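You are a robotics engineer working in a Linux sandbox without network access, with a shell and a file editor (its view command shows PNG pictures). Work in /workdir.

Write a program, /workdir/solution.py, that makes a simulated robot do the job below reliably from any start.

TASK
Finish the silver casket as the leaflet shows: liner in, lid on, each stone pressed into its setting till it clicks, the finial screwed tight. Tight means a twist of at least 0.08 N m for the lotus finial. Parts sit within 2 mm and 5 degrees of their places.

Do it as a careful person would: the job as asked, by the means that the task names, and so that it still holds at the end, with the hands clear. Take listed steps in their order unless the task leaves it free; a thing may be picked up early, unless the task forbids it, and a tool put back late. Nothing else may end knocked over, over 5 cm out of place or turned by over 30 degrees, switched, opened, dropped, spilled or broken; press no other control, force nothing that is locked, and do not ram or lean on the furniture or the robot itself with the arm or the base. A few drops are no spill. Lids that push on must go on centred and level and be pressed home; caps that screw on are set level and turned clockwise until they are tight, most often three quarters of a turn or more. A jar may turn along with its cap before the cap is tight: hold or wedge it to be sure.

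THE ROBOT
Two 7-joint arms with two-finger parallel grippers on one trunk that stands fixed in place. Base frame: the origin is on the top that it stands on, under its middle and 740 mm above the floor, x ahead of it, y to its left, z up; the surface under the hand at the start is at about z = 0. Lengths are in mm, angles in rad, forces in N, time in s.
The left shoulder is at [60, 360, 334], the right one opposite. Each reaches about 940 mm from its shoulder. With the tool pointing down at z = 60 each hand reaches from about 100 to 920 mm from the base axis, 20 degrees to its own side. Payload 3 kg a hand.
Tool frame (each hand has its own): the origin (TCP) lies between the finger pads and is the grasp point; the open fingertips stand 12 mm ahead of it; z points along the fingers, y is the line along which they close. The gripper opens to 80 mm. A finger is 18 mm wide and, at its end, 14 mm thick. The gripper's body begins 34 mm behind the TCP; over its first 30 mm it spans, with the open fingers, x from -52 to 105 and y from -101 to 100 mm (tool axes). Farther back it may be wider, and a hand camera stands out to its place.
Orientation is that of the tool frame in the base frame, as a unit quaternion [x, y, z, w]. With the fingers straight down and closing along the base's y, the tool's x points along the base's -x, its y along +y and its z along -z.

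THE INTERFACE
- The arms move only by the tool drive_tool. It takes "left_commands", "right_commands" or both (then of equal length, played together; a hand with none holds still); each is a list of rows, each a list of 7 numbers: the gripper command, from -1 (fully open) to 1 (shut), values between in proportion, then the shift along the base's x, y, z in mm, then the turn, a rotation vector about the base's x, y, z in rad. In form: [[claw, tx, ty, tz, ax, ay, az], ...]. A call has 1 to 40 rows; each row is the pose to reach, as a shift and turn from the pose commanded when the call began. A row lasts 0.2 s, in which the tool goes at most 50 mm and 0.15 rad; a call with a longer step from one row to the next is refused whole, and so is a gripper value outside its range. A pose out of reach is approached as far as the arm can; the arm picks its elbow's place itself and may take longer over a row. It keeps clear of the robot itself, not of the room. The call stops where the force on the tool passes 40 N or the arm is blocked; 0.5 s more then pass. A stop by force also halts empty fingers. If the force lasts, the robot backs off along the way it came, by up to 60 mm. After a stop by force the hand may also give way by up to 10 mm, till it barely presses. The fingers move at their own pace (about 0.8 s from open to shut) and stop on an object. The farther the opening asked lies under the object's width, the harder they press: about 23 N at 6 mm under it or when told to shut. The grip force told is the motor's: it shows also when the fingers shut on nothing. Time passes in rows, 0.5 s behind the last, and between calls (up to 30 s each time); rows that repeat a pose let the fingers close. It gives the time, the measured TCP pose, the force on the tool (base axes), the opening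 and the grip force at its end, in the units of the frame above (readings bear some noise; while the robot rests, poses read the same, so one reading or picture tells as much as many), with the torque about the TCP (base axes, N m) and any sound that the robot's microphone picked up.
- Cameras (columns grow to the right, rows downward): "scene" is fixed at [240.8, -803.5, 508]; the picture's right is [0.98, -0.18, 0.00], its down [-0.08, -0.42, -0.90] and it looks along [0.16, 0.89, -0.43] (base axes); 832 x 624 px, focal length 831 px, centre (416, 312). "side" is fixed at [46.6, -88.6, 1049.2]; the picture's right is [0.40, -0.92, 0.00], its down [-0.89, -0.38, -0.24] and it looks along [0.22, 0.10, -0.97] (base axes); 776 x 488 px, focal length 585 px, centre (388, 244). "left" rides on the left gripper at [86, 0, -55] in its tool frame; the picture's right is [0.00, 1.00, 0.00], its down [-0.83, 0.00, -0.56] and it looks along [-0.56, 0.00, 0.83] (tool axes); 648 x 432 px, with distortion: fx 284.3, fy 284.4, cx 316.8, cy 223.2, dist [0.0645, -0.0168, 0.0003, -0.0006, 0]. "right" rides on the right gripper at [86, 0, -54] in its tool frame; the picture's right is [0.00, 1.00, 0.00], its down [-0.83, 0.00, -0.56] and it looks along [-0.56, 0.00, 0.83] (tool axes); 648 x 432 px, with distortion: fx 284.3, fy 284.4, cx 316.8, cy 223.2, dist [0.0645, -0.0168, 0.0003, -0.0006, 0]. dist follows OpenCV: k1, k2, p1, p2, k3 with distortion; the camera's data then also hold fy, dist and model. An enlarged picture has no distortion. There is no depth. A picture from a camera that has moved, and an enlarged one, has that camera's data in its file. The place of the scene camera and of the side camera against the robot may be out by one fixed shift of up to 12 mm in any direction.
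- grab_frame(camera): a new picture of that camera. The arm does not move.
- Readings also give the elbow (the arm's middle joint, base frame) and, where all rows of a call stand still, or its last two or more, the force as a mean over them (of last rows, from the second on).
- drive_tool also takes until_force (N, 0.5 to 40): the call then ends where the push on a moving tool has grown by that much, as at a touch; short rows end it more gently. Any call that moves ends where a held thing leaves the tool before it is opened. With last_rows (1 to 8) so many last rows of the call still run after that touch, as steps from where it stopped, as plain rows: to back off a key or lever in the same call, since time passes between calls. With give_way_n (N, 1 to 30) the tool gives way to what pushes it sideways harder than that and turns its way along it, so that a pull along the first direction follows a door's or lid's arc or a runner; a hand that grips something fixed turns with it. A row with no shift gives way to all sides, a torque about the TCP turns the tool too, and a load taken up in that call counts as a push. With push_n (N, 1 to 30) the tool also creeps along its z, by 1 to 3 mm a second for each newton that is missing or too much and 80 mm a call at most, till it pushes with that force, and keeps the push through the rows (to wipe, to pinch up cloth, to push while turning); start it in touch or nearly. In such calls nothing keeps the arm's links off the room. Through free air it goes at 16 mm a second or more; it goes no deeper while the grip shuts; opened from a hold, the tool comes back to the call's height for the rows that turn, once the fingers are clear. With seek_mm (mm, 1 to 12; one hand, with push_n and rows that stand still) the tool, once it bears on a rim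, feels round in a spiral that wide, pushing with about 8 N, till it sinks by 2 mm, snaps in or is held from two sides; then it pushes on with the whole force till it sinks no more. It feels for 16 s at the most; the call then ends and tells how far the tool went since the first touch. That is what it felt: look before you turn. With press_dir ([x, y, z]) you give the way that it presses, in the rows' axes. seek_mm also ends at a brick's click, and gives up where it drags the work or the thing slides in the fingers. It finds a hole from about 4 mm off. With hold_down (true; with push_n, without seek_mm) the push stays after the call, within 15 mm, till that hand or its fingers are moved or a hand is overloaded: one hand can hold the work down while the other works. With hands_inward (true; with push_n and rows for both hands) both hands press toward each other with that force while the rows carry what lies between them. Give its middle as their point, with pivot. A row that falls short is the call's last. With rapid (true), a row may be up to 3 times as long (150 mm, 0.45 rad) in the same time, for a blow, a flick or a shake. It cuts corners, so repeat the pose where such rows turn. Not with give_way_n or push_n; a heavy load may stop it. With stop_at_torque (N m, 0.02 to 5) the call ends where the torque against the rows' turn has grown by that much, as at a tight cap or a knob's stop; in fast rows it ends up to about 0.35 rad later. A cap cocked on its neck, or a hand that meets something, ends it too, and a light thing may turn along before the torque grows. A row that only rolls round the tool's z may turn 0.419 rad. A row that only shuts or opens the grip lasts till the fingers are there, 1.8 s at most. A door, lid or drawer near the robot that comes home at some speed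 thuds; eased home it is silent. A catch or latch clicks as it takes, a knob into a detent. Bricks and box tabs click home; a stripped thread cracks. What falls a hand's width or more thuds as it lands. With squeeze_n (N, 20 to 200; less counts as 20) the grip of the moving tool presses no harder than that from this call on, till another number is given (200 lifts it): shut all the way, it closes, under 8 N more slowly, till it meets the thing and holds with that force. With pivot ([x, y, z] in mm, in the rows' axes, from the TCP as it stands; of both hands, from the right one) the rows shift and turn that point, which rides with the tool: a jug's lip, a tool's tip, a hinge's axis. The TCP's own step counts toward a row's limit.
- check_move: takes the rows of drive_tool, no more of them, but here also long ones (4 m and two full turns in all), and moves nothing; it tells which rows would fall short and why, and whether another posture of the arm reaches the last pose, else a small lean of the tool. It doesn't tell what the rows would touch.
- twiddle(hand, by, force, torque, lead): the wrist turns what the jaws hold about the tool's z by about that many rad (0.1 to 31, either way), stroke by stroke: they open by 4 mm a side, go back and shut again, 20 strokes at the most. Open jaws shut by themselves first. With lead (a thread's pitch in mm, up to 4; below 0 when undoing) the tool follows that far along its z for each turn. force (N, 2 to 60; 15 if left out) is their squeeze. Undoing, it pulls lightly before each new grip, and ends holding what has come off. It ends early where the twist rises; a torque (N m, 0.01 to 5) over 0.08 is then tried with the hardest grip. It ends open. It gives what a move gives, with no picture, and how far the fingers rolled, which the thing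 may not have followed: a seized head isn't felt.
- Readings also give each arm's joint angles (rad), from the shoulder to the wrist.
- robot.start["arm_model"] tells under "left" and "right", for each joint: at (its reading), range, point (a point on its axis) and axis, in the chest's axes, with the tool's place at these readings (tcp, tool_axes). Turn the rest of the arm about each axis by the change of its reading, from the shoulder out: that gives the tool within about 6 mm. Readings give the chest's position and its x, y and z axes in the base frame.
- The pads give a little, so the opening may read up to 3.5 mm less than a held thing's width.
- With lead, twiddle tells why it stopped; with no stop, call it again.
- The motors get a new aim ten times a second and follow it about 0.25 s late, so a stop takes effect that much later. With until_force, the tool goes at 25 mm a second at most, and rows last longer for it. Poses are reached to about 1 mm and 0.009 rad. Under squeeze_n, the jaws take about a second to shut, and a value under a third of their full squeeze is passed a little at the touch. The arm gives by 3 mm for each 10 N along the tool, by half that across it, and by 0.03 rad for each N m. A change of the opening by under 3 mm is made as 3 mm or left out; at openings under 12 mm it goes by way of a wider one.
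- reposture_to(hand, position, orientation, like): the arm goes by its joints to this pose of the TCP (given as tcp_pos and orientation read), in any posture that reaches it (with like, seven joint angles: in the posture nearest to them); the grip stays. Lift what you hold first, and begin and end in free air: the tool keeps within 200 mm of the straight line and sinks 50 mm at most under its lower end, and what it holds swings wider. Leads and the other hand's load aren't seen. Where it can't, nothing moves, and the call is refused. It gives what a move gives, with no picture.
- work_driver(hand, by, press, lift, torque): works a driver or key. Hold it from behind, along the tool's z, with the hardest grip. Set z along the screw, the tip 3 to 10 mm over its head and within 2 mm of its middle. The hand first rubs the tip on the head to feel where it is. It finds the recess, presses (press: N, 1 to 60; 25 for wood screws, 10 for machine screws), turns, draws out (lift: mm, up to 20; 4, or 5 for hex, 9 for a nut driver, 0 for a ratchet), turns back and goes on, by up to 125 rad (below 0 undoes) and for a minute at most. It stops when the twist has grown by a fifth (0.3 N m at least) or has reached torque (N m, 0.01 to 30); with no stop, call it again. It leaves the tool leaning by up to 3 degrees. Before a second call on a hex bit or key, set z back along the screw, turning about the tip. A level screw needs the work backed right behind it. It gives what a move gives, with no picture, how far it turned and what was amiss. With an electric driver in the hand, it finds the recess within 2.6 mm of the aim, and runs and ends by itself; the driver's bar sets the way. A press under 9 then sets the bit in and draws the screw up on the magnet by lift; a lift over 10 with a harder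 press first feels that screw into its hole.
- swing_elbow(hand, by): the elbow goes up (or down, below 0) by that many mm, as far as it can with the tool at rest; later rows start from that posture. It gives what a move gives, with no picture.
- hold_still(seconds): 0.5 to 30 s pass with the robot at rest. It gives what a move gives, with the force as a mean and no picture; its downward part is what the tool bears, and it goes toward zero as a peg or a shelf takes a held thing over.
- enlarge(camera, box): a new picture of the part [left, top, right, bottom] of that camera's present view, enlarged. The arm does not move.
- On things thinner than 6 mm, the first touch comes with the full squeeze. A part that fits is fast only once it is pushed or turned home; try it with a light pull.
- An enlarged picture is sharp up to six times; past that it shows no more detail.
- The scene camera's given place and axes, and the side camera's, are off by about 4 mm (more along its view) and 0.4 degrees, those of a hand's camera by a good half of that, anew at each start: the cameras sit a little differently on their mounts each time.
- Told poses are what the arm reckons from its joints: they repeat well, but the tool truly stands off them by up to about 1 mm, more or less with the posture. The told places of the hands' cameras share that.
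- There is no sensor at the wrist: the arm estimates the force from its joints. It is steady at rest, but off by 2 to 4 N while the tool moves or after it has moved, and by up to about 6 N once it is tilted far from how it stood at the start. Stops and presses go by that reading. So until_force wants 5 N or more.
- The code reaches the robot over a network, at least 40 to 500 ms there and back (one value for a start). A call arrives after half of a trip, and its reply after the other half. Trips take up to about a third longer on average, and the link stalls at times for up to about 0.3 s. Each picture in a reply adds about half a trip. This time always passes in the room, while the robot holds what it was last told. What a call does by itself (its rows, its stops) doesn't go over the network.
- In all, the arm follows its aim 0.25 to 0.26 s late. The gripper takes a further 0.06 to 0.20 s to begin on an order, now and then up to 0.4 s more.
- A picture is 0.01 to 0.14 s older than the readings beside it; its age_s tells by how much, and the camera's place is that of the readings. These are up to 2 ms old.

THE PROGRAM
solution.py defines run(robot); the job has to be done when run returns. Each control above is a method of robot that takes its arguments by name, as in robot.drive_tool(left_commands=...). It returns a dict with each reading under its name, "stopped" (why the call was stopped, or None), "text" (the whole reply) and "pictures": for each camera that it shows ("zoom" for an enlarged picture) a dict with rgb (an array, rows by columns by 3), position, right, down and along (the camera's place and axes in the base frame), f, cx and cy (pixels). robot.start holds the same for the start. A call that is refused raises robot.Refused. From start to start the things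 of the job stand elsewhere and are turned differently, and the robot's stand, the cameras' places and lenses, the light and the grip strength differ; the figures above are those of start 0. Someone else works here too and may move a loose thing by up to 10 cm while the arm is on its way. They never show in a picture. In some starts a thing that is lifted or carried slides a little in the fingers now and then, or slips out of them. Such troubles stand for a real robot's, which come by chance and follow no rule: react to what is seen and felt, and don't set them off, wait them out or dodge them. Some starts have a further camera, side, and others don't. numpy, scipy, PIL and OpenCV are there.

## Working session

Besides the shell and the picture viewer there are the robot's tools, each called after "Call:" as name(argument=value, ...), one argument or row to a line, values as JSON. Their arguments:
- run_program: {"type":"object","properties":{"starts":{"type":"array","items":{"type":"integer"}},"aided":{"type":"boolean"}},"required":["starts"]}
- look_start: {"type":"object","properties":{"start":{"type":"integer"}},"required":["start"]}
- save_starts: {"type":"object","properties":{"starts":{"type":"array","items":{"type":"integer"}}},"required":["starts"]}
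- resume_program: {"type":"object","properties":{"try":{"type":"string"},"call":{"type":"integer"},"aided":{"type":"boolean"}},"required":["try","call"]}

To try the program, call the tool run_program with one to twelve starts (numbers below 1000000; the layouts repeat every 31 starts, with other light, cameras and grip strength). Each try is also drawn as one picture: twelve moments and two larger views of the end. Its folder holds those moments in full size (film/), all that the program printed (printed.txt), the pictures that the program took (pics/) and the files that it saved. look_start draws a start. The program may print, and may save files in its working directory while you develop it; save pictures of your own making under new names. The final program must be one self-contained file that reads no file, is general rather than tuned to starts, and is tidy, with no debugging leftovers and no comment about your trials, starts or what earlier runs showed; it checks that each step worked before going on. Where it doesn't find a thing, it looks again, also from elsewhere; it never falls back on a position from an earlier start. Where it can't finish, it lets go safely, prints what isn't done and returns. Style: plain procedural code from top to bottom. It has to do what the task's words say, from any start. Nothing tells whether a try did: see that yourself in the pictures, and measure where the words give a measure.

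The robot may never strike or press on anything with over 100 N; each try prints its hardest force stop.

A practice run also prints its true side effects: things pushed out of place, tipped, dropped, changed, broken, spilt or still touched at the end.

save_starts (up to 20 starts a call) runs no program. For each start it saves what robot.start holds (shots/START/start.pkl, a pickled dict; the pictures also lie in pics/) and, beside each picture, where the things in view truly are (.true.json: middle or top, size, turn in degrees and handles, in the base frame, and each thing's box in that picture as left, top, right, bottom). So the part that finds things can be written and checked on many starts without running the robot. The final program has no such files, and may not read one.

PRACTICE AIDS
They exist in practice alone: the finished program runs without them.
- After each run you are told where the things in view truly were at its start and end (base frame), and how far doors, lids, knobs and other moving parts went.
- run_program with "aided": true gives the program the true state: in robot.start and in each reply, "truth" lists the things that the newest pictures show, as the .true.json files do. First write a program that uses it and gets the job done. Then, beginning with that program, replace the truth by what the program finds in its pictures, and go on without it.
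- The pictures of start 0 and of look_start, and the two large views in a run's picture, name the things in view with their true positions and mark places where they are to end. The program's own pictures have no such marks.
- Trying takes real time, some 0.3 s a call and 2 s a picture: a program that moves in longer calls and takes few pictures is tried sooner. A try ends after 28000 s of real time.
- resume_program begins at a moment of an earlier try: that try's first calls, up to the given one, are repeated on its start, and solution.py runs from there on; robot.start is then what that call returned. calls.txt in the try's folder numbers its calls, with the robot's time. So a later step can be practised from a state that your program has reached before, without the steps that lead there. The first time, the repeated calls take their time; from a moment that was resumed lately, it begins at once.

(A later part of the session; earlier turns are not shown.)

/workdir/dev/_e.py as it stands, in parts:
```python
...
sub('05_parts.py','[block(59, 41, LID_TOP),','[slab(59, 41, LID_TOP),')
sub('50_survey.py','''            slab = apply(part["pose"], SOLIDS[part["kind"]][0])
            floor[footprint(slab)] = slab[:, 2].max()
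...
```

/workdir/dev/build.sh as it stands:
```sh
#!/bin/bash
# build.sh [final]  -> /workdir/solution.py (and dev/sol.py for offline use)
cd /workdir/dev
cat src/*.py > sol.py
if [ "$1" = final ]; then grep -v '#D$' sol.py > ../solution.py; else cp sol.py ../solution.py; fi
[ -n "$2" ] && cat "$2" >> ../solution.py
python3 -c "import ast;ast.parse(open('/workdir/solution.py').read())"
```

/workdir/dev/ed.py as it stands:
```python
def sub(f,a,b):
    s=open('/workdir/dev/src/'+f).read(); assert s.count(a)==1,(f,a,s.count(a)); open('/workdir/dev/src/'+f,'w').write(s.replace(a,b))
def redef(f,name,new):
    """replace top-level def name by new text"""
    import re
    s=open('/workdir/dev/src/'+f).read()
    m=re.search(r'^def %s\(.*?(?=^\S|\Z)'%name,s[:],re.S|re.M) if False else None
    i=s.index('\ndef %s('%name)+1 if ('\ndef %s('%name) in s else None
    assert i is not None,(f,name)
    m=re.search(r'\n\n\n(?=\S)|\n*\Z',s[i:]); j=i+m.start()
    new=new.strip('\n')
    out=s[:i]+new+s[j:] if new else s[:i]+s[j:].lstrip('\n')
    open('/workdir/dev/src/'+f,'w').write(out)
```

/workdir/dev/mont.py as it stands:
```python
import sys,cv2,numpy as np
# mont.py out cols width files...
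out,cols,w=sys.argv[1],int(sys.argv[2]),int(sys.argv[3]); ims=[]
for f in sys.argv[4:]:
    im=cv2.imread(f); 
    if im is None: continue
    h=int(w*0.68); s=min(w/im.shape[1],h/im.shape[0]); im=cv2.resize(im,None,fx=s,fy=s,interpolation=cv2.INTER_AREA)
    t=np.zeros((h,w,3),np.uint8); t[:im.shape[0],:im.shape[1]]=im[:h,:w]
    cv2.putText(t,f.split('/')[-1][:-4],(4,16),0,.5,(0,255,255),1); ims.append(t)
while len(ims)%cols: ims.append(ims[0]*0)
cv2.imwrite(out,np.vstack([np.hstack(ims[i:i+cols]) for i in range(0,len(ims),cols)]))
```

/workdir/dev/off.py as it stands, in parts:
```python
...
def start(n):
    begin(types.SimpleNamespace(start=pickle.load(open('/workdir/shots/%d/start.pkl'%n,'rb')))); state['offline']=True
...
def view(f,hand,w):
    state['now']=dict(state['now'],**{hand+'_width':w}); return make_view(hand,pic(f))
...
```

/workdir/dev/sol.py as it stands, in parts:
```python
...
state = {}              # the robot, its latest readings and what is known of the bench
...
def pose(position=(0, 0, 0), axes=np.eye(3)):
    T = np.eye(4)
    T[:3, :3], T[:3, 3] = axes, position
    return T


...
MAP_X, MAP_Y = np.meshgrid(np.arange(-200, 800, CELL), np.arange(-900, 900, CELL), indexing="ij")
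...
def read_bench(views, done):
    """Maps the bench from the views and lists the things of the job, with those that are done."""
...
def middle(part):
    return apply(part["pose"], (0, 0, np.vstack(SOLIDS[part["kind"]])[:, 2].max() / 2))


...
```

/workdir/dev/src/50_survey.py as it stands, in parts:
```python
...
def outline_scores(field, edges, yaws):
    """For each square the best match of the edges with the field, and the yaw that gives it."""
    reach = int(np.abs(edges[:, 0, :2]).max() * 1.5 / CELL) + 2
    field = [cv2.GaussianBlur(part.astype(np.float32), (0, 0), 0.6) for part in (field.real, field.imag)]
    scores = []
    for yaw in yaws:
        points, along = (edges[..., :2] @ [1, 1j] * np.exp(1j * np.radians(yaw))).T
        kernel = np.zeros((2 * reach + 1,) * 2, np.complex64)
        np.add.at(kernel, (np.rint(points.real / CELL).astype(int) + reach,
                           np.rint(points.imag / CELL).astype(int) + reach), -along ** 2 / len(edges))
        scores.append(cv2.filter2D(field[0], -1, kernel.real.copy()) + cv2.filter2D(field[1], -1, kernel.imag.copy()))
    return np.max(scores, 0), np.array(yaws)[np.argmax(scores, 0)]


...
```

Call:
run_program(
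  starts=[90,43,58,32,33,34,35,36,37,39,40,41],
  aided=true,
)

```text
start 90: the program did not end by itself; ended at 60 s after 50 calls; force stops 0; side effects: none; picture: runs/037_start90/film.png
truly, at the start (base frame, mm): velvet liner middle [425.0, 551.0, 14.0], turned -83.0 degrees; casket lid middle [101.0, 658.0, 16.0], turned 80.0 degrees; oval turquoise middle [345.0, 195.0, 10.0], turned 154.0 degrees; oval turquoise middle [252.0, 335.0, 14.0], turned 168.0 degrees; square amethyst middle [64.0, 217.0, 5.0], turned -44.0 degrees; square amethyst middle [383.0, 427.0, 5.0], turned 18.0 degrees; round garnet middle [454.0, 464.0, 5.0], turned -174.0 degrees; round garnet middle [417.0, 454.0, 5.0], turned -27.0 degrees; round garnet middle [167.0, 518.0, 5.0], turned 29.0 degrees; round garnet middle [260.0, 136.0, 5.0], turned -163.0 degrees; lotus finial middle [392.0, 156.0, 11.0], turned 21.0 degrees; leaflet middle [564.0, -110.0, 133.0], turned -90.0 degrees; leaflet middle [600.0, 369.0, 133.0], turned -88.0 degrees; silver casket middle [263.0, 460.0, 32.0], turned -90.0 degrees; teal-stone link middle [353.0, 58.0, 25.0], turned -90.0 degrees; teal-stone link middle [293.0, 58.0, 25.0], turned -90.0 degrees
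truly, at the end (base frame, mm): velvet liner middle [425.0, 551.0, 14.0], turned -83.0 degrees; casket lid middle [101.0, 658.0, 16.0], turned 80.0 degrees; oval turquoise middle [345.0, 195.0, 10.0], turned 154.0 degrees; oval turquoise middle [252.0, 335.0, 14.0], turned 168.0 degrees; square amethyst middle [64.0, 217.0, 5.0], turned -44.0 degrees; square amethyst middle [383.0, 427.0, 5.0], turned 18.0 degrees; round garnet middle [454.0, 464.0, 5.0], turned -174.0 degrees; round garnet middle [417.0, 454.0, 5.0], turned -27.0 degrees; round garnet middle [167.0, 518.0, 5.0], turned 29.0 degrees; round garnet middle [260.0, 136.0, 5.0], turned -163.0 degrees; lotus finial middle [392.0, 156.0, 11.0], turned 21.0 degrees; silver casket middle [263.0, 460.0, 32.0], turned -90.0 degrees; hand file middle [309.0, 984.0, 8.0], turned 8.0 degrees

start 43: the program ran to its end; ended at 1645 s after 1033 calls; force stops 0; side effects: none; picture: runs/037_start43/film.png
truly, at the start (base frame, mm): velvet liner middle [373.0, 397.0, 14.0], turned -176.0 degrees; casket lid middle [125.0, 552.0, 16.0], turned -77.0 degrees; oval turquoise middle [396.0, 257.0, 6.0], turned -165.0 degrees; oval turquoise middle [262.0, 132.0, 14.0], turned -8.0 degrees; square amethyst middle [364.0, -22.0, 5.0], turned 58.0 degrees; square amethyst middle [266.0, 383.0, 5.0], turned 72.0 degrees; round garnet middle [83.0, 133.0, 5.0], turned -176.0 degrees; round garnet middle [409.0, 218.0, 5.0], turned 152.0 degrees; round garnet middle [416.0, 51.0, 5.0], turned -86.0 degrees; round garnet middle [374.0, 305.0, 5.0], turned 49.0 degrees; lotus finial middle [174.0, 217.0, 10.0], turned -59.0 degrees; leaflet middle [567.0, 289.0, 133.0], turned -94.0 degrees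; sorting board middle [319.0, 88.0, 4.0], turned -83.0 degrees; silver casket middle [263.0, 260.0, 32.0], turned -90.0 degrees; teal-stone link middle [353.0, -142.0, 25.0], turned -90.0 degrees; teal-stone link middle [293.0, -142.0, 25.0], turned -90.0 degrees
truly, at the end (base frame, mm): velvet liner middle [262.0, 259.0, 30.0], turned -90.0 degrees; casket lid middle [263.0, 259.0, 62.0], turned -89.0 degrees; oval turquoise middle [262.0, 290.0, 62.0], turned -89.0 degrees; oval turquoise middle [263.0, 228.0, 62.0], turned 91.0 degrees; square amethyst middle [291.0, 260.0, 61.0], turned -179.0 degrees; square amethyst middle [235.0, 259.0, 61.0], turned -89.0 degrees; round garnet middle [293.0, 214.0, 61.0], turned -130.0 degrees; round garnet middle [235.0, 213.0, 61.0], turned 171.0 degrees; round garnet middle [233.0, 305.0, 61.0], turned 50.0 degrees; round garnet middle [291.0, 306.0, 61.0], turned 68.0 degrees; lotus finial middle [263.0, 259.0, 87.0], turned 21.0 degrees; silver casket middle [263.0, 259.0, 32.0], turned -90.0 degrees; sorting board middle [319.0, 88.0, 4.0], turned -83.0 degrees; leaflet middle [567.0, 289.0, 133.0], turned -94.0 degrees; teal-stone link middle [293.0, -142.0, 25.0], turned -90.0 degrees; teal-stone link middle [353.0, -142.0, 25.0], turned -90.0 degrees

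start 58: the program ran to its end; ended at 1628 s after 1039 calls; force stops 0; side effects: none; picture: runs/037_start58/film.png
truly, at the start (base frame, mm): velvet liner middle [270.0, 212.0, 14.0], turned 1.0 degrees; casket lid middle [197.0, 355.0, 16.0], turned -66.0 degrees; oval turquoise middle [411.0, 147.0, 6.0], turned -83.0 degrees; oval turquoise middle [163.0, 45.0, 6.0], turned 110.0 degrees; square amethyst middle [149.0, 197.0, 5.0], turned 158.0 degrees; square amethyst middle [390.0, -268.0, 5.0], turned -178.0 degrees; round garnet middle [369.0, 13.0, 5.0], turned 28.0 degrees; round garnet middle [85.0, 5.0, 5.0], turned 106.0 degrees; round garnet middle [418.0, -53.0, 5.0], turned 51.0 degrees; round garnet middle [242.0, -112.0, 13.0], turned -156.0 degrees; lotus finial middle [63.0, -126.0, 11.0], turned 75.0 degrees; leaflet middle [593.0, -2.0, 133.0], turned -81.0 degrees; leaflet middle [594.0, 730.0, 133.0], turned -90.0 degrees; sorting board middle [280.0, -136.0, 4.0], turned -99.0 degrees
truly, at the end (base frame, mm): velvet liner middle [263.0, 60.0, 30.0], turned -89.0 degrees; casket lid middle [263.0, 60.0, 62.0], turned -89.0 degrees; oval turquoise middle [263.0, 91.0, 62.0], turned 91.0 degrees; oval turquoise middle [264.0, 29.0, 62.0], turned -89.0 degrees; square amethyst middle [235.0, 60.0, 61.0], turned -179.0 degrees; square amethyst middle [291.0, 61.0, 61.0], turned 1.0 degrees; round garnet middle [235.0, 14.0, 61.0], turned -94.0 degrees; round garnet middle [293.0, 15.0, 61.0], turned -79.0 degrees; round garnet middle [233.0, 106.0, 61.0], turned -174.0 degrees; round garnet middle [291.0, 107.0, 61.0], turned 124.0 degrees; lotus finial middle [263.0, 60.0, 87.0], turned 22.0 degrees; silver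 casket middle [263.0, 60.0, 32.0], turned -89.0 degrees; sorting board middle [280.0, -136.0, 4.0], turned -99.0 degrees; leaflet middle [593.0, -2.0, 133.0], turned -81.0 degrees; teal-stone link middle [293.0, -342.0, 25.0], turned -90.0 degrees; teal-stone link middle [233.0, -342.0, 25.0], turned -90.0 degrees

start 32: the program ran to its end; ended at 1678 s after 1126 calls; force stops 0; side effects: none; picture: runs/037_start32/film.png
truly, at the start (base frame, mm): velvet liner middle [119.0, 74.0, 14.0], turned -109.0 degrees; casket lid middle [261.0, 318.0, 16.0], turned 21.0 degrees; oval turquoise middle [225.0, 191.0, 6.0], turned 123.0 degrees; oval turquoise middle [403.0, -29.0, 6.0], turned 19.0 degrees; square amethyst middle [360.0, -12.0, 5.0], turned -127.0 degrees; square amethyst middle [201.0, -249.0, 5.0], turned 152.0 degrees; round garnet middle [171.0, -158.0, 5.0], turned -102.0 degrees; round garnet middle [100.0, -200.0, 5.0], turned -137.0 degrees; round garnet middle [145.0, -34.0, 5.0], turned -135.0 degrees; round garnet middle [275.0, 160.0, 5.0], turned -81.0 degrees; lotus finial middle [122.0, -83.0, 11.0], turned -52.0 degrees; leaflet middle [587.0, 121.0, 133.0], turned -86.0 degrees; teal-stone link middle [353.0, -342.0, 25.0], turned -90.0 degrees; sorting board middle [283.0, -125.0, 4.0], turned -90.0 degrees; teal-stone link middle [293.0, -342.0, 25.0], turned -90.0 degrees; leaflet middle [564.0, -510.0, 133.0], turned -90.0 degrees
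truly, at the end (base frame, mm): velvet liner middle [262.0, 60.0, 30.0], turned 90.0 degrees; casket lid middle [263.0, 61.0, 62.0], turned 91.0 degrees; oval turquoise middle [263.0, 30.0, 62.0], turned 87.0 degrees; oval turquoise middle [262.0, 92.0, 62.0], turned -90.0 degrees; square amethyst middle [235.0, 60.0, 61.0], turned -89.0 degrees; square amethyst middle [291.0, 61.0, 61.0], turned -89.0 degrees; round garnet middle [291.0, 107.0, 61.0], turned 106.0 degrees; round garnet middle [234.0, 14.0, 61.0], turned 18.0 degrees; round garnet middle [233.0, 106.0, 61.0], turned -176.0 degrees; round garnet middle [292.0, 15.0, 61.0], turned -151.0 degrees; lotus finial middle [263.0, 61.0, 87.0], turned 105.0 degrees; silver casket middle [263.0, 60.0, 32.0], turned -90.0 degrees; sorting board middle [283.0, -125.0, 4.0], turned -90.0 degrees; leaflet middle [587.0, 121.0, 133.0], turned -86.0 degrees; teal-stone link middle [293.0, -342.0, 25.0], turned -90.0 degrees; teal-stone link middle [233.0, -342.0, 25.0], turned -90.0 degrees

start 33: the program ran to its end; ended at 1560 s after 1023 calls; force stops 0; side effects: none; picture: runs/037_start33/film.png
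truly, at the start (base frame, mm): velvet liner middle [376.0, 170.0, 14.0], turned 105.0 degrees; casket lid middle [376.0, 370.0, 16.0], turned -76.0 degrees; oval turquoise middle [86.0, 75.0, 6.0], turned -163.0 degrees; oval turquoise middle [384.0, 31.0, 6.0], turned 135.0 degrees; square amethyst middle [338.0, -108.0, 13.0], turned -100.0 degrees; square amethyst middle [472.0, -192.0, 5.0], turned -96.0 degrees; round garnet middle [86.0, -189.0, 5.0], turned 106.0 degrees; round garnet middle [412.0, -27.0, 5.0], turned -154.0 degrees; round garnet middle [232.0, -145.0, 13.0], turned 75.0 degrees; round garnet middle [141.0, 77.0, 5.0], turned -82.0 degrees; lotus finial middle [265.0, 183.0, 11.0], turned -116.0 degrees; leaflet middle [575.0, 110.0, 133.0], turned -84.0 degrees; teal-stone link middle [353.0, -342.0, 25.0], turned -90.0 degrees; sorting board middle [288.0, -134.0, 4.0], turned -90.0 degrees; teal-stone link middle [293.0, -342.0, 25.0], turned -90.0 degrees; link rest middle [290.0, -342.0, 7.0], turned -90.0 degrees
truly, at the end (base frame, mm): velvet liner middle [264.0, 60.0, 30.0], turned 90.0 degrees; casket lid middle [264.0, 60.0, 62.0], turned 90.0 degrees; oval turquoise middle [264.0, 91.0, 62.0], turned 88.0 degrees; oval turquoise middle [264.0, 29.0, 62.0], turned 90.0 degrees; square amethyst middle [292.0, 60.0, 61.0], turned 0.0 degrees; square amethyst middle [236.0, 59.0, 61.0], turned 0.0 degrees; round garnet middle [235.0, 13.0, 61.0], turned 68.0 degrees; round garnet middle [234.0, 105.0, 61.0], turned -174.0 degrees; round garnet middle [293.0, 14.0, 61.0], turned -175.0 degrees; round garnet middle [292.0, 106.0, 61.0], turned 109.0 degrees; lotus finial middle [264.0, 60.0, 87.0], turned -43.0 degrees; silver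 casket middle [264.0, 60.0, 32.0], turned -90.0 degrees; sorting board middle [288.0, -134.0, 4.0], turned -90.0 degrees; leaflet middle [575.0, 110.0, 133.0], turned -84.0 degrees; teal-stone link middle [293.0, -342.0, 25.0], turned -90.0 degrees; teal-stone link middle [233.0, -342.0, 25.0], turned -90.0 degrees

start 34: the program ran to its end; ended at 1977 s after 1224 calls; force stops 0; side effects: none; picture: runs/037_start34/film.png
truly, at the start (base frame, mm): velvet liner middle [270.0, 268.0, 14.0], turned -26.0 degrees; casket lid middle [311.0, 413.0, 16.0], turned 83.0 degrees; oval turquoise middle [250.0, -210.0, 6.0], turned -156.0 degrees; oval turquoise middle [309.0, 73.0, 6.0], turned -86.0 degrees; square amethyst middle [352.0, 89.0, 5.0], turned 28.0 degrees; square amethyst middle [60.0, 117.0, 5.0], turned -94.0 degrees; round garnet middle [384.0, 22.0, 5.0], turned 119.0 degrees; round garnet middle [214.0, -202.0, 5.0], turned 44.0 degrees; round garnet middle [80.0, 220.0, 5.0], turned 176.0 degrees; round garnet middle [14.0, -153.0, 5.0], turned -42.0 degrees; lotus finial middle [359.0, -98.0, 11.0], turned 168.0 degrees; leaflet middle [547.0, 113.0, 133.0], turned -81.0 degrees; leaflet middle [514.0, -460.0, 133.0], turned -90.0 degrees; teal-stone link middle [303.0, -292.0, 25.0], turned -90.0 degrees
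truly, at the end (base frame, mm): velvet liner middle [212.0, 110.0, 30.0], turned 91.0 degrees; casket lid middle [213.0, 110.0, 62.0], turned 91.0 degrees; oval turquoise middle [212.0, 141.0, 62.0], turned 91.0 degrees; oval turquoise middle [214.0, 79.0, 62.0], turned -89.0 degrees; square amethyst middle [241.0, 110.0, 61.0], turned 1.0 degrees; square amethyst middle [185.0, 109.0, 61.0], turned -179.0 degrees; round garnet middle [241.0, 156.0, 61.0], turned 159.0 degrees; round garnet middle [243.0, 64.0, 61.0], turned 107.0 degrees; round garnet middle [185.0, 63.0, 61.0], turned 145.0 degrees; round garnet middle [183.0, 155.0, 61.0], turned -167.0 degrees; lotus finial middle [213.0, 110.0, 87.0], turned 110.0 degrees; silver casket middle [213.0, 110.0, 32.0], turned -89.0 degrees; sorting board middle [233.0, -75.0, 4.0], turned -90.0 degrees; leaflet middle [547.0, 113.0, 133.0], turned -81.0 degrees; teal-stone link middle [183.0, -292.0, 25.0], turned -90.0 degrees; teal-stone link middle [243.0, -292.0, 25.0], turned -90.0 degrees

start 35: the program ran to its end; ended at 1504 s after 930 calls; force stops 0; side effects: none; picture: runs/037_start35/film.png
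truly, at the start (base frame, mm): velvet liner middle [161.0, 211.0, 14.0], turned 25.0 degrees; casket lid middle [361.0, 348.0, 16.0], turned 116.0 degrees; oval turquoise middle [334.0, -130.0, 14.0], turned 129.0 degrees; oval turquoise middle [215.0, -94.0, 6.0], turned 83.0 degrees; square amethyst middle [408.0, 58.0, 5.0], turned 54.0 degrees; square amethyst middle [295.0, 199.0, 5.0], turned 18.0 degrees; round garnet middle [312.0, -243.0, 5.0], turned 152.0 degrees; round garnet middle [125.0, -152.0, 5.0], turned 48.0 degrees; round garnet middle [120.0, 77.0, 5.0], turned 167.0 degrees; round garnet middle [81.0, -109.0, 5.0], turned -138.0 degrees; lotus finial middle [153.0, 12.0, 10.0], turned 40.0 degrees; leaflet middle [587.0, 151.0, 133.0], turned -93.0 degrees; sorting board middle [377.0, -124.0, 4.0], turned -90.0 degrees; leaflet middle [564.0, -510.0, 133.0], turned -90.0 degrees
truly, at the end (base frame, mm): velvet liner middle [264.0, 61.0, 30.0], turned -90.0 degrees; casket lid middle [264.0, 61.0, 62.0], turned 91.0 degrees; oval turquoise middle [264.0, 30.0, 62.0], turned 90.0 degrees; oval turquoise middle [263.0, 92.0, 62.0], turned 90.0 degrees; square amethyst middle [236.0, 61.0, 61.0], turned 91.0 degrees; square amethyst middle [292.0, 61.0, 61.0], turned 91.0 degrees; round garnet middle [293.0, 15.0, 61.0], turned -164.0 degrees; round garnet middle [234.0, 107.0, 61.0], turned -53.0 degrees; round garnet middle [292.0, 107.0, 61.0], turned -19.0 degrees; round garnet middle [235.0, 15.0, 61.0], turned 77.0 degrees; lotus finial middle [264.0, 61.0, 87.0], turned -45.0 degrees; silver casket middle [264.0, 61.0, 32.0], turned -90.0 degrees; sorting board middle [377.0, -124.0, 4.0], turned -90.0 degrees; leaflet middle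 [587.0, 151.0, 133.0], turned -93.0 degrees; teal-stone link middle [293.0, -342.0, 25.0], turned -90.0 degrees; teal-stone link middle [233.0, -342.0, 25.0], turned -90.0 degrees

start 36: the program ran to its end; ended at 1210 s after 806 calls; force stops 0; side effects: none; picture: runs/037_start36/film.png
truly, at the start (base frame, mm): velvet liner middle [164.0, 159.0, 14.0], turned 35.0 degrees; casket lid middle [280.0, 299.0, 16.0], turned 11.0 degrees; oval turquoise middle [380.0, 101.0, 6.0], turned 61.0 degrees; oval turquoise middle [219.0, -175.0, 14.0], turned -10.0 degrees; square amethyst middle [330.0, 6.0, 5.0], turned 153.0 degrees; square amethyst middle [91.0, -80.0, 5.0], turned 23.0 degrees; round garnet middle [115.0, -148.0, 5.0], turned 129.0 degrees; round garnet middle [283.0, -302.0, 5.0], turned -128.0 degrees; round garnet middle [327.0, -82.0, 5.0], turned -85.0 degrees; round garnet middle [372.0, -83.0, 5.0], turned 178.0 degrees; lotus finial middle [363.0, -251.0, 11.0], turned 54.0 degrees; leaflet middle [530.0, 25.0, 133.0], turned -96.0 degrees; teal-stone link middle [303.0, -392.0, 25.0], turned -90.0 degrees; leaflet middle [514.0, -560.0, 133.0], turned -90.0 degrees; teal-stone link middle [243.0, -392.0, 25.0], turned -90.0 degrees; sorting board middle [242.0, -183.0, 4.0], turned -92.0 degrees
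truly, at the end (base frame, mm): velvet liner middle [214.0, 10.0, 30.0], turned 90.0 degrees; casket lid middle [214.0, 11.0, 62.0], turned 91.0 degrees; oval turquoise middle [213.0, 42.0, 62.0], turned 90.0 degrees; oval turquoise middle [214.0, -20.0, 62.0], turned 91.0 degrees; square amethyst middle [242.0, 11.0, 61.0], turned -179.0 degrees; square amethyst middle [186.0, 11.0, 61.0], turned 91.0 degrees; round garnet middle [184.0, 57.0, 61.0], turned -100.0 degrees; round garnet middle [243.0, -35.0, 61.0], turned 76.0 degrees; round garnet middle [185.0, -35.0, 61.0], turned 171.0 degrees; round garnet middle [242.0, 57.0, 61.0], turned 38.0 degrees; lotus finial middle [214.0, 11.0, 87.0], turned -22.0 degrees; silver casket middle [214.0, 11.0, 32.0], turned -90.0 degrees; sorting board middle [242.0, -183.0, 4.0], turned -92.0 degrees; leaflet middle [530.0, 25.0, 133.0], turned -96.0 degrees; teal-stone link middle [243.0, -392.0, 25.0], turned -90.0 degrees; teal-stone link middle [183.0, -392.0, 25.0], turned -90.0 degrees

start 37: the program ran to its end; ended at 1579 s after 1110 calls; force stops 0; side effects: none; picture: runs/037_start37/film.png
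truly, at the start (base frame, mm): velvet liner middle [254.0, 347.0, 14.0], turned 147.0 degrees; casket lid middle [405.0, 389.0, 16.0], turned 0.0 degrees; oval turquoise middle [405.0, 256.0, 6.0], turned 129.0 degrees; oval turquoise middle [227.0, 2.0, 14.0], turned 177.0 degrees; square amethyst middle [455.0, -55.0, 5.0], turned 133.0 degrees; square amethyst middle [134.0, -172.0, 5.0], turned -21.0 degrees; round garnet middle [145.0, 72.0, 5.0], turned -179.0 degrees; round garnet middle [334.0, -202.0, 5.0], turned -143.0 degrees; round garnet middle [421.0, -83.0, 5.0], turned 13.0 degrees; round garnet middle [52.0, 108.0, 5.0], turned -28.0 degrees; lotus finial middle [443.0, 72.0, 11.0], turned -113.0 degrees; leaflet middle [585.0, 98.0, 133.0], turned -91.0 degrees; sorting board middle [294.0, -67.0, 4.0], turned -90.0 degrees; silver casket middle [263.0, 110.0, 32.0], turned -90.0 degrees; hand file middle [309.0, 634.0, 8.0], turned 8.0 degrees
truly, at the end (base frame, mm): velvet liner middle [263.0, 111.0, 30.0], turned 90.0 degrees; casket lid middle [263.0, 110.0, 62.0], turned -89.0 degrees; oval turquoise middle [262.0, 141.0, 62.0], turned 91.0 degrees; oval turquoise middle [263.0, 79.0, 62.0], turned -90.0 degrees; square amethyst middle [235.0, 109.0, 61.0], turned -179.0 degrees; square amethyst middle [291.0, 110.0, 61.0], turned -89.0 degrees; round garnet middle [234.0, 63.0, 61.0], turned 17.0 degrees; round garnet middle [291.0, 156.0, 61.0], turned 121.0 degrees; round garnet middle [292.0, 64.0, 61.0], turned 102.0 degrees; round garnet middle [233.0, 155.0, 61.0], turned -131.0 degrees; lotus finial middle [263.0, 110.0, 87.0], turned -139.0 degrees; silver casket middle [263.0, 110.0, 32.0], turned -90.0 degrees; sorting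 board middle [294.0, -67.0, 4.0], turned -90.0 degrees; leaflet middle [585.0, 98.0, 133.0], turned -91.0 degrees; teal-stone link middle [293.0, -292.0, 25.0], turned -90.0 degrees; teal-stone link middle [233.0, -292.0, 25.0], turned -90.0 degrees

start 39: the program ran to its end; ended at 1452 s after 946 calls; force stops 0; side effects: none; picture: runs/037_start39/film.png
truly, at the start (base frame, mm): velvet liner middle [347.0, 276.0, 14.0], turned 115.0 degrees; casket lid middle [186.0, 365.0, 16.0], turned -103.0 degrees; oval turquoise middle [455.0, -4.0, 6.0], turned 167.0 degrees; oval turquoise middle [234.0, 201.0, 6.0], turned -154.0 degrees; square amethyst middle [357.0, 47.0, 5.0], turned 131.0 degrees; square amethyst middle [296.0, -162.0, 13.0], turned 61.0 degrees; round garnet middle [321.0, -254.0, 5.0], turned -150.0 degrees; round garnet middle [89.0, -95.0, 5.0], turned 100.0 degrees; round garnet middle [164.0, -202.0, 5.0], turned -9.0 degrees; round garnet middle [142.0, -153.0, 5.0], turned -54.0 degrees; lotus finial middle [162.0, 68.0, 11.0], turned -136.0 degrees; leaflet middle [587.0, 6.0, 133.0], turned -91.0 degrees; leaflet middle [564.0, -510.0, 133.0], turned -90.0 degrees; silver casket middle [263.0, 60.0, 32.0], turned -90.0 degrees; teal-stone link middle [353.0, -342.0, 25.0], turned -90.0 degrees; sorting board middle [357.0, -136.0, 4.0], turned -102.0 degrees
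truly, at the end (base frame, mm): velvet liner middle [263.0, 61.0, 30.0], turned -90.0 degrees; casket lid middle [263.0, 60.0, 62.0], turned -90.0 degrees; oval turquoise middle [263.0, 29.0, 62.0], turned -91.0 degrees; oval turquoise middle [263.0, 91.0, 62.0], turned -90.0 degrees; square amethyst middle [235.0, 60.0, 61.0], turned -90.0 degrees; square amethyst middle [291.0, 60.0, 61.0], turned 1.0 degrees; round garnet middle [292.0, 14.0, 61.0], turned -72.0 degrees; round garnet middle [234.0, 106.0, 61.0], turned -142.0 degrees; round garnet middle [292.0, 106.0, 61.0], turned 117.0 degrees; round garnet middle [234.0, 14.0, 61.0], turned -139.0 degrees; lotus finial middle [263.0, 60.0, 87.0], turned -61.0 degrees; silver casket middle [263.0, 60.0, 32.0], turned -90.0 degrees; sorting board middle [357.0, -136.0, 4.0], turned -102.0 degrees; leaflet middle [587.0, 6.0, 133.0], turned -91.0 degrees; teal-stone link middle [293.0, -342.0, 25.0], turned -90.0 degrees; teal-stone link middle [233.0, -342.0, 25.0], turned -90.0 degrees

start 40: the program ran to its end; ended at 1717 s after 1180 calls; force stops 1, the hardest at 49 N; side effects: none; picture: runs/037_start40/film.png
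truly, at the start (base frame, mm): velvet liner middle [115.0, 135.0, 14.0], turned 157.0 degrees; casket lid middle [306.0, 289.0, 16.0], turned 111.0 degrees; oval turquoise middle [440.0, -44.0, 6.0], turned -41.0 degrees; oval turquoise middle [207.0, -134.0, 14.0], turned -56.0 degrees; square amethyst middle [366.0, 137.0, 5.0], turned -112.0 degrees; square amethyst middle [210.0, 184.0, 5.0], turned 156.0 degrees; round garnet middle [108.0, -206.0, 5.0], turned -7.0 degrees; round garnet middle [164.0, -23.0, 5.0], turned 157.0 degrees; round garnet middle [264.0, -234.0, 5.0], turned 180.0 degrees; round garnet middle [169.0, -60.0, 5.0], turned 16.0 degrees; lotus finial middle [242.0, -83.0, 19.0], turned 19.0 degrees; leaflet middle [607.0, 111.0, 133.0], turned -93.0 degrees; leaflet middle [564.0, -510.0, 133.0], turned -90.0 degrees; teal-stone link middle [353.0, -342.0, 25.0], turned -90.0 degrees; teal-stone link middle [293.0, -342.0, 25.0], turned -90.0 degrees; silver casket middle [263.0, 60.0, 32.0], turned -90.0 degrees
truly, at the end (base frame, mm): velvet liner middle [262.0, 60.0, 30.0], turned 90.0 degrees; casket lid middle [262.0, 61.0, 62.0], turned 90.0 degrees; oval turquoise middle [262.0, 92.0, 62.0], turned -92.0 degrees; oval turquoise middle [262.0, 30.0, 62.0], turned 90.0 degrees; square amethyst middle [290.0, 61.0, 61.0], turned -180.0 degrees; square amethyst middle [234.0, 61.0, 61.0], turned -180.0 degrees; round garnet middle [292.0, 15.0, 61.0], turned 125.0 degrees; round garnet middle [233.0, 107.0, 61.0], turned 146.0 degrees; round garnet middle [234.0, 15.0, 61.0], turned -79.0 degrees; round garnet middle [291.0, 107.0, 61.0], turned -32.0 degrees; lotus finial middle [262.0, 61.0, 87.0], turned -97.0 degrees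; silver casket middle [262.0, 61.0, 32.0], turned -90.0 degrees; sorting board middle [283.0, -125.0, 4.0], turned -90.0 degrees; leaflet middle [607.0, 111.0, 133.0], turned -93.0 degrees; teal-stone link middle [293.0, -342.0, 25.0], turned -90.0 degrees; teal-stone link middle [233.0, -342.0, 25.0], turned -90.0 degrees

start 41: the program ran to its end; ended at 2004 s after 1094 calls; force stops 1, the hardest at 40 N; side effects: none; picture: runs/037_start41/film.png
truly, at the start (base frame, mm): velvet liner middle [24.0, 152.0, 14.0], turned 44.0 degrees; casket lid middle [240.0, 392.0, 16.0], turned 150.0 degrees; oval turquoise middle [206.0, -229.0, 6.0], turned -122.0 degrees; oval turquoise middle [203.0, -42.0, 6.0], turned 122.0 degrees; square amethyst middle [328.0, 138.0, 5.0], turned -95.0 degrees; square amethyst middle [103.0, 28.0, 5.0], turned -57.0 degrees; round garnet middle [131.0, 130.0, 5.0], turned 94.0 degrees; round garnet middle [89.0, -226.0, 5.0], turned 43.0 degrees; round garnet middle [311.0, 91.0, 5.0], turned 102.0 degrees; round garnet middle [108.0, -120.0, 5.0], turned -86.0 degrees; lotus finial middle [294.0, 223.0, 11.0], turned 56.0 degrees; leaflet middle [532.0, 63.0, 133.0], turned -90.0 degrees; leaflet middle [544.0, 730.0, 133.0], turned -90.0 degrees; hand file middle [259.0, 584.0, 8.0], turned 8.0 degrees
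truly, at the end (base frame, mm): velvet liner middle [214.0, 59.0, 30.0], turned -90.0 degrees; casket lid middle [214.0, 59.0, 62.0], turned 90.0 degrees; oval turquoise middle [214.0, 90.0, 62.0], turned 90.0 degrees; oval turquoise middle [214.0, 28.0, 62.0], turned -89.0 degrees; square amethyst middle [242.0, 59.0, 61.0], turned -90.0 degrees; square amethyst middle [186.0, 59.0, 61.0], turned -90.0 degrees; round garnet middle [185.0, 105.0, 61.0], turned -12.0 degrees; round garnet middle [243.0, 13.0, 61.0], turned -103.0 degrees; round garnet middle [185.0, 13.0, 61.0], turned 168.0 degrees; round garnet middle [243.0, 105.0, 61.0], turned -127.0 degrees; lotus finial middle [214.0, 59.0, 87.0], turned -147.0 degrees; silver casket middle [214.0, 59.0, 32.0], turned -90.0 degrees; sorting board middle [233.0, -125.0, 4.0], turned -90.0 degrees; leaflet middle [532.0, 63.0, 133.0], turned -90.0 degrees; teal-stone link middle [243.0, -342.0, 25.0], turned -90.0 degrees; teal-stone link middle [183.0, -342.0, 25.0], turned -90.0 degrees
```

```bash
cd /workdir
ls runs/037_start90; cat runs/037_start90/printed.txt | tail -20; cat runs/037_start90/trace.txt | cut -c1-400; tail -5 runs/037_start90/calls.txt; for n in 40 41; do grep -B6 -A6 "!!.*force" runs/037_start$n/trace.txt | cut -c1-170; echo; done
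```

```text
calls.txt
film
film.png
pics
printed.txt
solution.py
trace.txt
[1]   swivel left drive_tool [457.8 491.  430.4] [-0.31 -0.45 -0.01  2.27 -0.    1.31 -0.32]
[1]   swivel right drive_tool [579.3  57.3 358.5] [ 0.63  0.36  0.05  1.52 -0.02  1.27  0.69]
[12] calibrated [0.99, 0.99] [ 87.85   0.29 -54.45] [ 86.2   -0.67 -55.  ] [-0.05  0.01  0.21]
[18] calibrated [0.99, 0.99] [ 88.29   1.04 -57.26] [ 84.8    0.07 -54.1 ] [-0.37  0.01  0.09]
46 55.9 s grab_frame
47 58.6 s reposture_to
48 58.8 s check_move
49 60.1 s drive_tool
50 60.3 s grab_frame
[1179]   press [ 0.51 -0.91  1.98] [-0.6  3.1 23.3]
[1180]   press [ 0.61 -0.91  1.98] [-2.5  1.4 25.7]
[1182]   press [ 0.91 -1.11  1.78] [-0.2  1.3 27.5]
[1184]   press [ 0.91 -1.21  1.78] [-0.6  2.1 30.5]
[1185]   press [ 0.91 -1.31  1.68] [-1.   2.7 33.2]
[1185] pressed False [ 0.91 -1.31  1.68] [-1.   2.7 33.2]
[1186] !! drive_tool snap stopped in row 3 (left hand): the force on the tool passed its limit at 49 N (the readings are from 
[1186] plan garnet [ 106. -206.    5.] ('l', 6.2, False, 30, 40, 40, 22)
[1205] stone garnet [ 108.71 -205.62   -0.45    5.15    0.41] [(0, 19, 0.97), (179, 3, 0.82), (90, -28, 0.55), (1, 6, 0.97), (179, -7, 0.82)]
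[1205]    truth err garnet [ 0.69  0.35 -0.45] yaw 12.15 tilt 0
[1205] plan garnet [ 108.69 -205.65    4.55] ('l', 6.2, False, 30, 40, 40, 22)
[1220] gripped garnet width 10.5 off [ 0.05  0.73 -0.1 ]
[1223] ways down [(-2.6, 416, -169), (-2.5, 415, -166), (-2.4, 414, -83), (-1.6, 408, 167)] 4

[1230]    truth err garnet [-1.78  0.75 -0.13] yaw -28.03 tilt 0
[1230] plan garnet [ 106.22 -119.25    4.87] ('l', 6.5, True, 255, 0, 0, 22)
[1239]   swivel left reposture_to [ 166.3 -119.2  150.8] [ 1.31  0.14  0.04  2.43 -0.    0.57 -0.48]
[1252] stone garnet [ 106.24 -121.04   -0.    -67.27    0.13] [(0, 25, 0.96), (176, 16, 0.84), (90, -8, 0.64), (0, 13, 0.96), (176, 7, 0.84)]
[1252]    truth err garnet [-1.76 -1.05 -0.  ] yaw 18.73 tilt 0
[1252] plan garnet [ 106.24 -121.05    5.  ] ('l', 4.5, False, 255, 0, 0, 22)
[1272] !! drive_tool None stopped in row 1 (left hand): the force on the tool passed its limit at 40 N (the readings are from 
[1272] gripped garnet width 10.6 off [-0.54 -0.55  0.42]
[1276] ways down [(-1.4, 354, 48), (-1.4, 353, 48), (-1.3, 351, -14), (-1.3, 353, -14)] 4
[1296] put down [354.17  48.64   0.    -2.29   0.  ] tilt 0
[1296] plan garnet [354.17  48.64   5.  ] ('r', 1.1, True, 150, 0, 0, 22)
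[1323] stone garnet [ 352.98   47.73   -0.66 -120.51    0.19] [(0, 25, 0.99), (178, 15, 0.9), (98, -12, 0.72), (0, 12, 0.99), (178, 8, 0.92)]
[1323]    truth err garnet [-0.   -1.28 -0.66] yaw -8.51 tilt 0
```

```bash
cd /workdir; grep -n "^[0-9]* 118[0-9]\.\|^[0-9]* 117[89]\." runs/037_start40/calls.txt | cut -c1-200; awk -F'[][]' '$2>=1140 && $2<=1187' runs/037_start40/trace.txt | cut -c1-150; grep "^[0-9]* 12[567][0-9]\." runs/037_start41/calls.txt | cut -c1-200;  awk -F'[][]' '$2>=1190 && $2<=1273' runs/037_start41/trace.txt | cut -c1-250; ls runs/037_start90/pics; free -m; dmesg 2>/dev/null | tail -3
```

```text
890:890 1178.9 s drive_tool
891:891 1180.5 s drive_tool
892:892 1182.0 s drive_tool
893:893 1183.7 s drive_tool
894:894 1185.2 s drive_tool
895:895 1186.3 s drive_tool
896:896 1187.0 s check_move
[1140] shape lid [261.93  61.38  45.84  89.     0.22] [0.87]
[1140]    truth err lid [-1.13  1.41 -0.16] yaw -0.0 tilt 0
[1140] in hand garnet slid -0.85
[1152] stone down garnet [-0.46 -0.31  2.8 ] [0.  2.1 6.8]
[1164]   press [ 0.11 -0.41  2.48] [ 0.2 -0.1  0.4]
[1166]   press [ 0.21 -0.41  2.38] [-0.3  1.   4.5]
[1168]   press [ 0.61 -0.61  2.38] [-0.7  1.2  8.6]
[1169]   press [ 0.61 -0.71  2.38] [-0.6  1.1  8.4]
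[1171]   press [ 0.31 -0.61  2.28] [-0.5  2.5 10.5]
[1172]   press [ 0.31 -0.61  2.18] [-1.6  0.7 12.9]
[1174]   press [ 0.41 -0.61  2.08] [-2.   1.5 15.5]
[1176]   press [ 0.51 -0.71  2.08] [-2.5  2.  18.4]
[1177]   press [ 0.51 -0.81  1.98] [-0.2  2.2 20.5]
[1179]   press [ 0.51 -0.91  1.98] [-0.6  3.1 23.3]
[1180]   press [ 0.61 -0.91  1.98] [-2.5  1.4 25.7]
[1182]   press [ 0.91 -1.11  1.78] [-0.2  1.3 27.5]
[1184]   press [ 0.91 -1.21  1.78] [-0.6  2.1 30.5]
[1185]   press [ 0.91 -1.31  1.68] [-1.   2.7 33.2]
[1185] pressed False [ 0.91 -1.31  1.68] [-1.   2.7 33.2]
[1186] !! drive_tool snap stopped in row 3 (left hand): the force on the tool passed its limit at 49 N (the readings are from 
[1186] plan garnet [ 106. -206.    5.] ('l', 6.2, False, 30, 40, 40, 22)
729 1250.0 s enlarge
730 1252.4 s drive_tool
731 1252.8 s enlarge
732 1257.2 s drive_tool
733 1261.0 s drive_tool
734 1262.9 s drive_tool
735 1264.5 s drive_tool
736 1266.0 s drive_tool
737 1267.5 s drive_tool
738 1269.0 s drive_tool
739 1270.6 s drive_tool
740 1272.0 s drive_tool
741 1274.1 s drive_tool
742 1275.7 s drive_tool
[1191]   press [0.17 1.11 1.32] [-0.4  0.6  4.9]
[1193]   press [0.27 1.41 1.22] [-1.  -0.8  7.4]
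[1194]   press [-0.03  1.31  1.12] [0.9 0.5 9.7]
[1196] !! drive_tool snap 
[1196]   press [0.07 1.11 0.02] [-0.8 -0.9 10.3]
[1196] pressed True [0.07 1.11 0.02] [-0.8 -0.9 10.3]
[1198] plan garnet [ 108. -120.    5.] ('l', 6.5, True, 165, 0, 0, 22)
[1223]   swivel left drive_tool [  49.7 -104.    89.3] [ 0.51  0.48  0.98  2.46 -0.82  0.55 -1.24]
[1230] stone garnet [ 106.23 -119.25   -0.13 -114.03    0.11] [(0, 25, 0.97), (177, 4, 0.77), (83, -7, 0.7), (0, 11, 0.94), (169, -4, 0.79)]
[1230]    truth err garnet [-1.78  0.75 -0.13] yaw -28.03 tilt 0
[1230] plan garnet [ 106.22 -119.25    4.87] ('l', 6.5, True, 255, 0, 0, 22)
[1239]   swivel left reposture_to [ 166.3 -119.2  150.8] [ 1.31  0.14  0.04  2.43 -0.    0.57 -0.48]
[1252] stone garnet [ 106.24 -121.04   -0.    -67.27    0.13] [(0, 25, 0.96), (176, 16, 0.84), (90, -8, 0.64), (0, 13, 0.96), (176, 7, 0.84)]
[1252]    truth err garnet [-1.76 -1.05 -0.  ] yaw 18.73 tilt 0
[1252] plan garnet [ 106.24 -121.05    5.  ] ('l', 4.5, False, 255, 0, 0, 22)
[1272] !! drive_tool None stopped in row 1 (left hand): the force on the tool passed its limit at 40 N (the readings are from 
[1272] gripped garnet width 10.6 off [-0.54 -0.55  0.42]
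000_left.json
000_left.png
000_right.json
000_right.png
000_scene.json
000_scene.png
000_side.json
000_side.png
008_zoom.json
008_zoom.png
012_zoom.json
012_zoom.png
015_zoom.json
015_zoom.png
019_zoom.json
019_zoom.png
025_right.json
025_right.png
032_right.json
032_right.png
037_right.json
037_right.png
044_left.json
044_left.png
048_left.json
048_left.png
055_left.json
055_left.png
060_left.json
060_left.png
               total        used        free      shared  buff/cache   available
Mem:            3984         383        3510          13         323        3601
Swap:              0           0           0
```

```bash
cd /workdir/dev; cat > _b.py <<'E'
from off import *
import resource
start(28)
for hand,m in (('left',(87.85,.29,-54.45)),('right',(88.29,1.04,-57.26))): state['mount'][hand]=pose(m,state['told mount'][hand][:3,:3])
fs=[f for f in sorted(glob.glob('/workdir/runs/037_start90/pics/*.png')) if '/000_' not in f and 'zoom' not in f]
vs=[view(f,'left' if 'left' in f else 'right',8) for f in fs]
t=time.time(); found=read_bench(vs,[]); print(time.time()-t,[(p['kind'],middle(p)[:2]) for p in found][:14]); print(resource.getrusage(0).ru_maxrss/1e3,'MB')
E
timeout 300 python3 _b.py; ls -la --time-style=full-iso ../runs/037_start90/ ../runs/037_start90/pics/060* ../runs/037_start43/pics/0[56]*png ../runs/037_start58/pics/0[56]*png | cut -c25-140
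```

```text
15.427472114562988 [('casket', array([262., 458.])), ('liner', array([424., 548.])), ('board', array([282., 274.])), ('lid', array([102., 656.])), ('turquoise', array([342., 190.])), ('turquoise', array([252., 336.])), ('amethyst', array([382., 426.])), ('amethyst', array([ 62., 218.])), ('amethyst', array([468., 512.])), ('garnet', array([416., 452.])), ('garnet', array([452., 462.])), ('garnet', array([260., 136.])), ('garnet', array([168., 518.])), ('finial', array([393.06, 155.66]))]
554.5 MB
 336414 1970-01-01 00:00:00.000000000 +0000 ../runs/037_start43/pics/055_left.png
 363723 1970-01-01 00:00:00.000000000 +0000 ../runs/037_start43/pics/060_left.png
 344805 1970-01-01 00:00:00.000000000 +0000 ../runs/037_start58/pics/055_left.png
 356040 1970-01-01 00:00:00.000000000 +0000 ../runs/037_start58/pics/060_left.png
 332403 1970-01-01 00:00:00.000000000 +0000 ../runs/037_start58/pics/068_zoom.png
    275 1970-01-01 00:00:00.000000000 +0000 ../runs/037_start90/pics/060_left.json
 365592 1970-01-01 00:00:00.000000000 +0000 ../runs/037_start90/pics/060_left.png



t    4096 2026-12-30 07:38:39.277372002 +0000 .
t    4096 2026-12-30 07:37:03.117367946 +0000 ..
t    1040 1970-01-01 00:00:00.000000000 +0000 calls.txt
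t    4096 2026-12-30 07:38:38.777371981 +0000 film
t 1378794 1970-01-01 00:00:00.000000000 +0000 film.png
t    4096 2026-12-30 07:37:32.511516378 +0000 pics
t       0 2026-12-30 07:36:40.675759383 +0000 printed.txt
t   93950 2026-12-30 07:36:40.386873226 +0000 solution.py
t     377 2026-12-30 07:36:56.537367669 +0000 trace.txt
```

```bash
cd /workdir/dev; cat > _a.py <<'E'
from ed import *
sub('50_survey.py','''    scores = []
    for yaw in yaws:''','''    best, best_yaws = np.full(MAP_X.shape, -np.inf, np.float32), 0 * MAP_X
    for yaw in yaws:''')
sub('50_survey.py','''        scores.append(cv2.filter2D(field[0], -1, kernel.real.copy()) + cv2.filter2D(field[1], -1, kernel.imag.copy()))
    return np.max(scores, 0), np.array(yaws)[np.argmax(scores, 0)]''','''        scores = cv2.filter2D(field[0], -1, kernel.real.copy()) + cv2.filter2D(field[1], -1, kernel.imag.copy())
        best_yaws[scores > best] = yaw
        best = np.maximum(best, scores)
    return best, best_yaws''')
E
python3 _a.py; ./build.sh dev; sed -i 's/^t=time.time(); found/print(resource.getrusage(0).ru_maxrss\/1e3); t=time.time(); found/' _b.py; python3 _b.py; cat > x6.py <<'E'

def run(robot):
    r=robot.hold_still(seconds=0.5)
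    print({k:r[k] for k in r if k.startswith("left_")})
    for c in ("scene","side","left"):
        try: robot.grab_frame(camera=c)
        except robot.Refused as e: print(e)
    for d in ((0,0,2),(0,0,2),(0,0,2),(0,0,4)):
        r=robot.drive_tool(left_commands=[[0.45,*d,0,0,0]]*3); print(r["left_tcp_pos"],r["left_ft_force"],r["left_wrist_torque"],r["stopped"])
E
./build.sh dev x6.py
```

```text
177.004
12.264276266098022 [('casket', array([262., 458.])), ('liner', array([424., 548.])), ('board', array([282., 274.])), ('lid', array([102., 656.])), ('turquoise', array([342., 190.])), ('turquoise', array([252., 336.])), ('amethyst', array([382., 426.])), ('amethyst', array([ 62., 218.])), ('amethyst', array([468., 512.])), ('garnet', array([416., 452.])), ('garnet', array([452., 462.])), ('garnet', array([260., 136.])), ('garnet', array([168., 518.])), ('finial', array([393.06, 155.66]))]
364.996 MB
```

Call:
resume_program(
  try="037_start41",
  call=739,
  aided=true,
)

```text
start 41: the program ran to its end; ended at 1275 s after 8 calls; force stops 0; side effects: none; picture: runs/038_start41/film.png
truly, at the start (base frame, mm): velvet liner middle [24.0, 152.0, 14.0], turned 44.0 degrees; casket lid middle [240.0, 392.0, 16.0], turned 150.0 degrees; oval turquoise middle [206.0, -229.0, 6.0], turned -122.0 degrees; oval turquoise middle [203.0, -42.0, 6.0], turned 122.0 degrees; square amethyst middle [328.0, 138.0, 5.0], turned -95.0 degrees; square amethyst middle [103.0, 28.0, 5.0], turned -57.0 degrees; round garnet middle [131.0, 130.0, 5.0], turned 94.0 degrees; round garnet middle [89.0, -226.0, 5.0], turned 43.0 degrees; round garnet middle [311.0, 91.0, 5.0], turned 102.0 degrees; round garnet middle [108.0, -120.0, 5.0], turned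 -86.0 degrees; lotus finial middle [294.0, 223.0, 11.0], turned 56.0 degrees; leaflet middle [532.0, 63.0, 133.0], turned -90.0 degrees; leaflet middle [544.0, 730.0, 133.0], turned -90.0 degrees; hand file middle [259.0, 584.0, 8.0], turned 8.0 degrees
truly, at the end (base frame, mm): casket lid middle [213.0, 59.0, 62.0], turned 90.0 degrees; oval turquoise middle [213.0, 90.0, 63.0], turned 90.0 degrees; oval turquoise middle [213.0, 28.0, 62.0], turned -92.0 degrees; square amethyst middle [241.0, 59.0, 61.0], turned -90.0 degrees; square amethyst middle [185.0, 59.0, 61.0], turned -90.0 degrees; round garnet middle [184.0, 105.0, 61.0], turned -13.0 degrees; round garnet middle [89.0, -226.0, 5.0], turned 43.0 degrees; round garnet middle [311.0, 91.0, 5.0], turned 102.0 degrees; round garnet middle [108.0, -120.0, 5.0], turned -86.0 degrees; lotus finial middle [294.0, 223.0, 11.0], turned 56.0 degrees; sorting board middle [233.0, -125.0, 4.0], turned -90.0 degrees; silver casket middle [213.0, 59.0, 32.0], turned -90.0 degrees; teal-stone link middle [183.0, -342.0, 25.0], turned -90.0 degrees; link rest middle [240.0, -342.0, 7.0], turned -90.0 degrees; teal-stone link middle [243.0, -342.0, 25.0], turned -90.0 degrees; teal-stone link middle [303.0, -342.0, 25.0], turned -90.0 degrees
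{'left_tcp_pos': [105.5, -121.1, 13.3], 'left_orientation': [0.793, 0.609, 0.0, 0.004], 'left_ft_force': [0.3, 0.2, -0.5], 'left_mean force': [0.37, 0.31, -0.45], 'left_wrist_torque': [-0.02, 0.4, 0.06], 'left_width': 22.0, 'left_grasp_force': 0.0, 'left_joint angles': [1.225, 0.51, 0.188, 2.393, -0.377, 0.258, -0.075], 'left_elbow': [121.0, 143.1, 571.0]}
[105.6, -121.2, 15.4] [0.2, 0.2, -1.8] [-0.11, 0.3, -0.07] None
[105.5, -121.0, 17.3] [0.7, 0.3, -1.5] [0.0, 0.36, -0.03] None
[105.7, -121.1, 19.3] [1.0, -0.2, -1.5] [-0.18, 0.18, 0.02] None
[105.4, -121.2, 23.0] [0.1, -0.6, 0.2] [0.14, 0.01, 0.02] None
```

```bash
cd /workdir; ls runs/038_start41/pics; python3 dev/mont.py v/a.png 2 800 $(ls runs/038_start41/pics/*.png | tail -3)
```

```text
800_scene.json
800_scene.png
801_side.json
801_side.png
802_left.json
802_left.png
```

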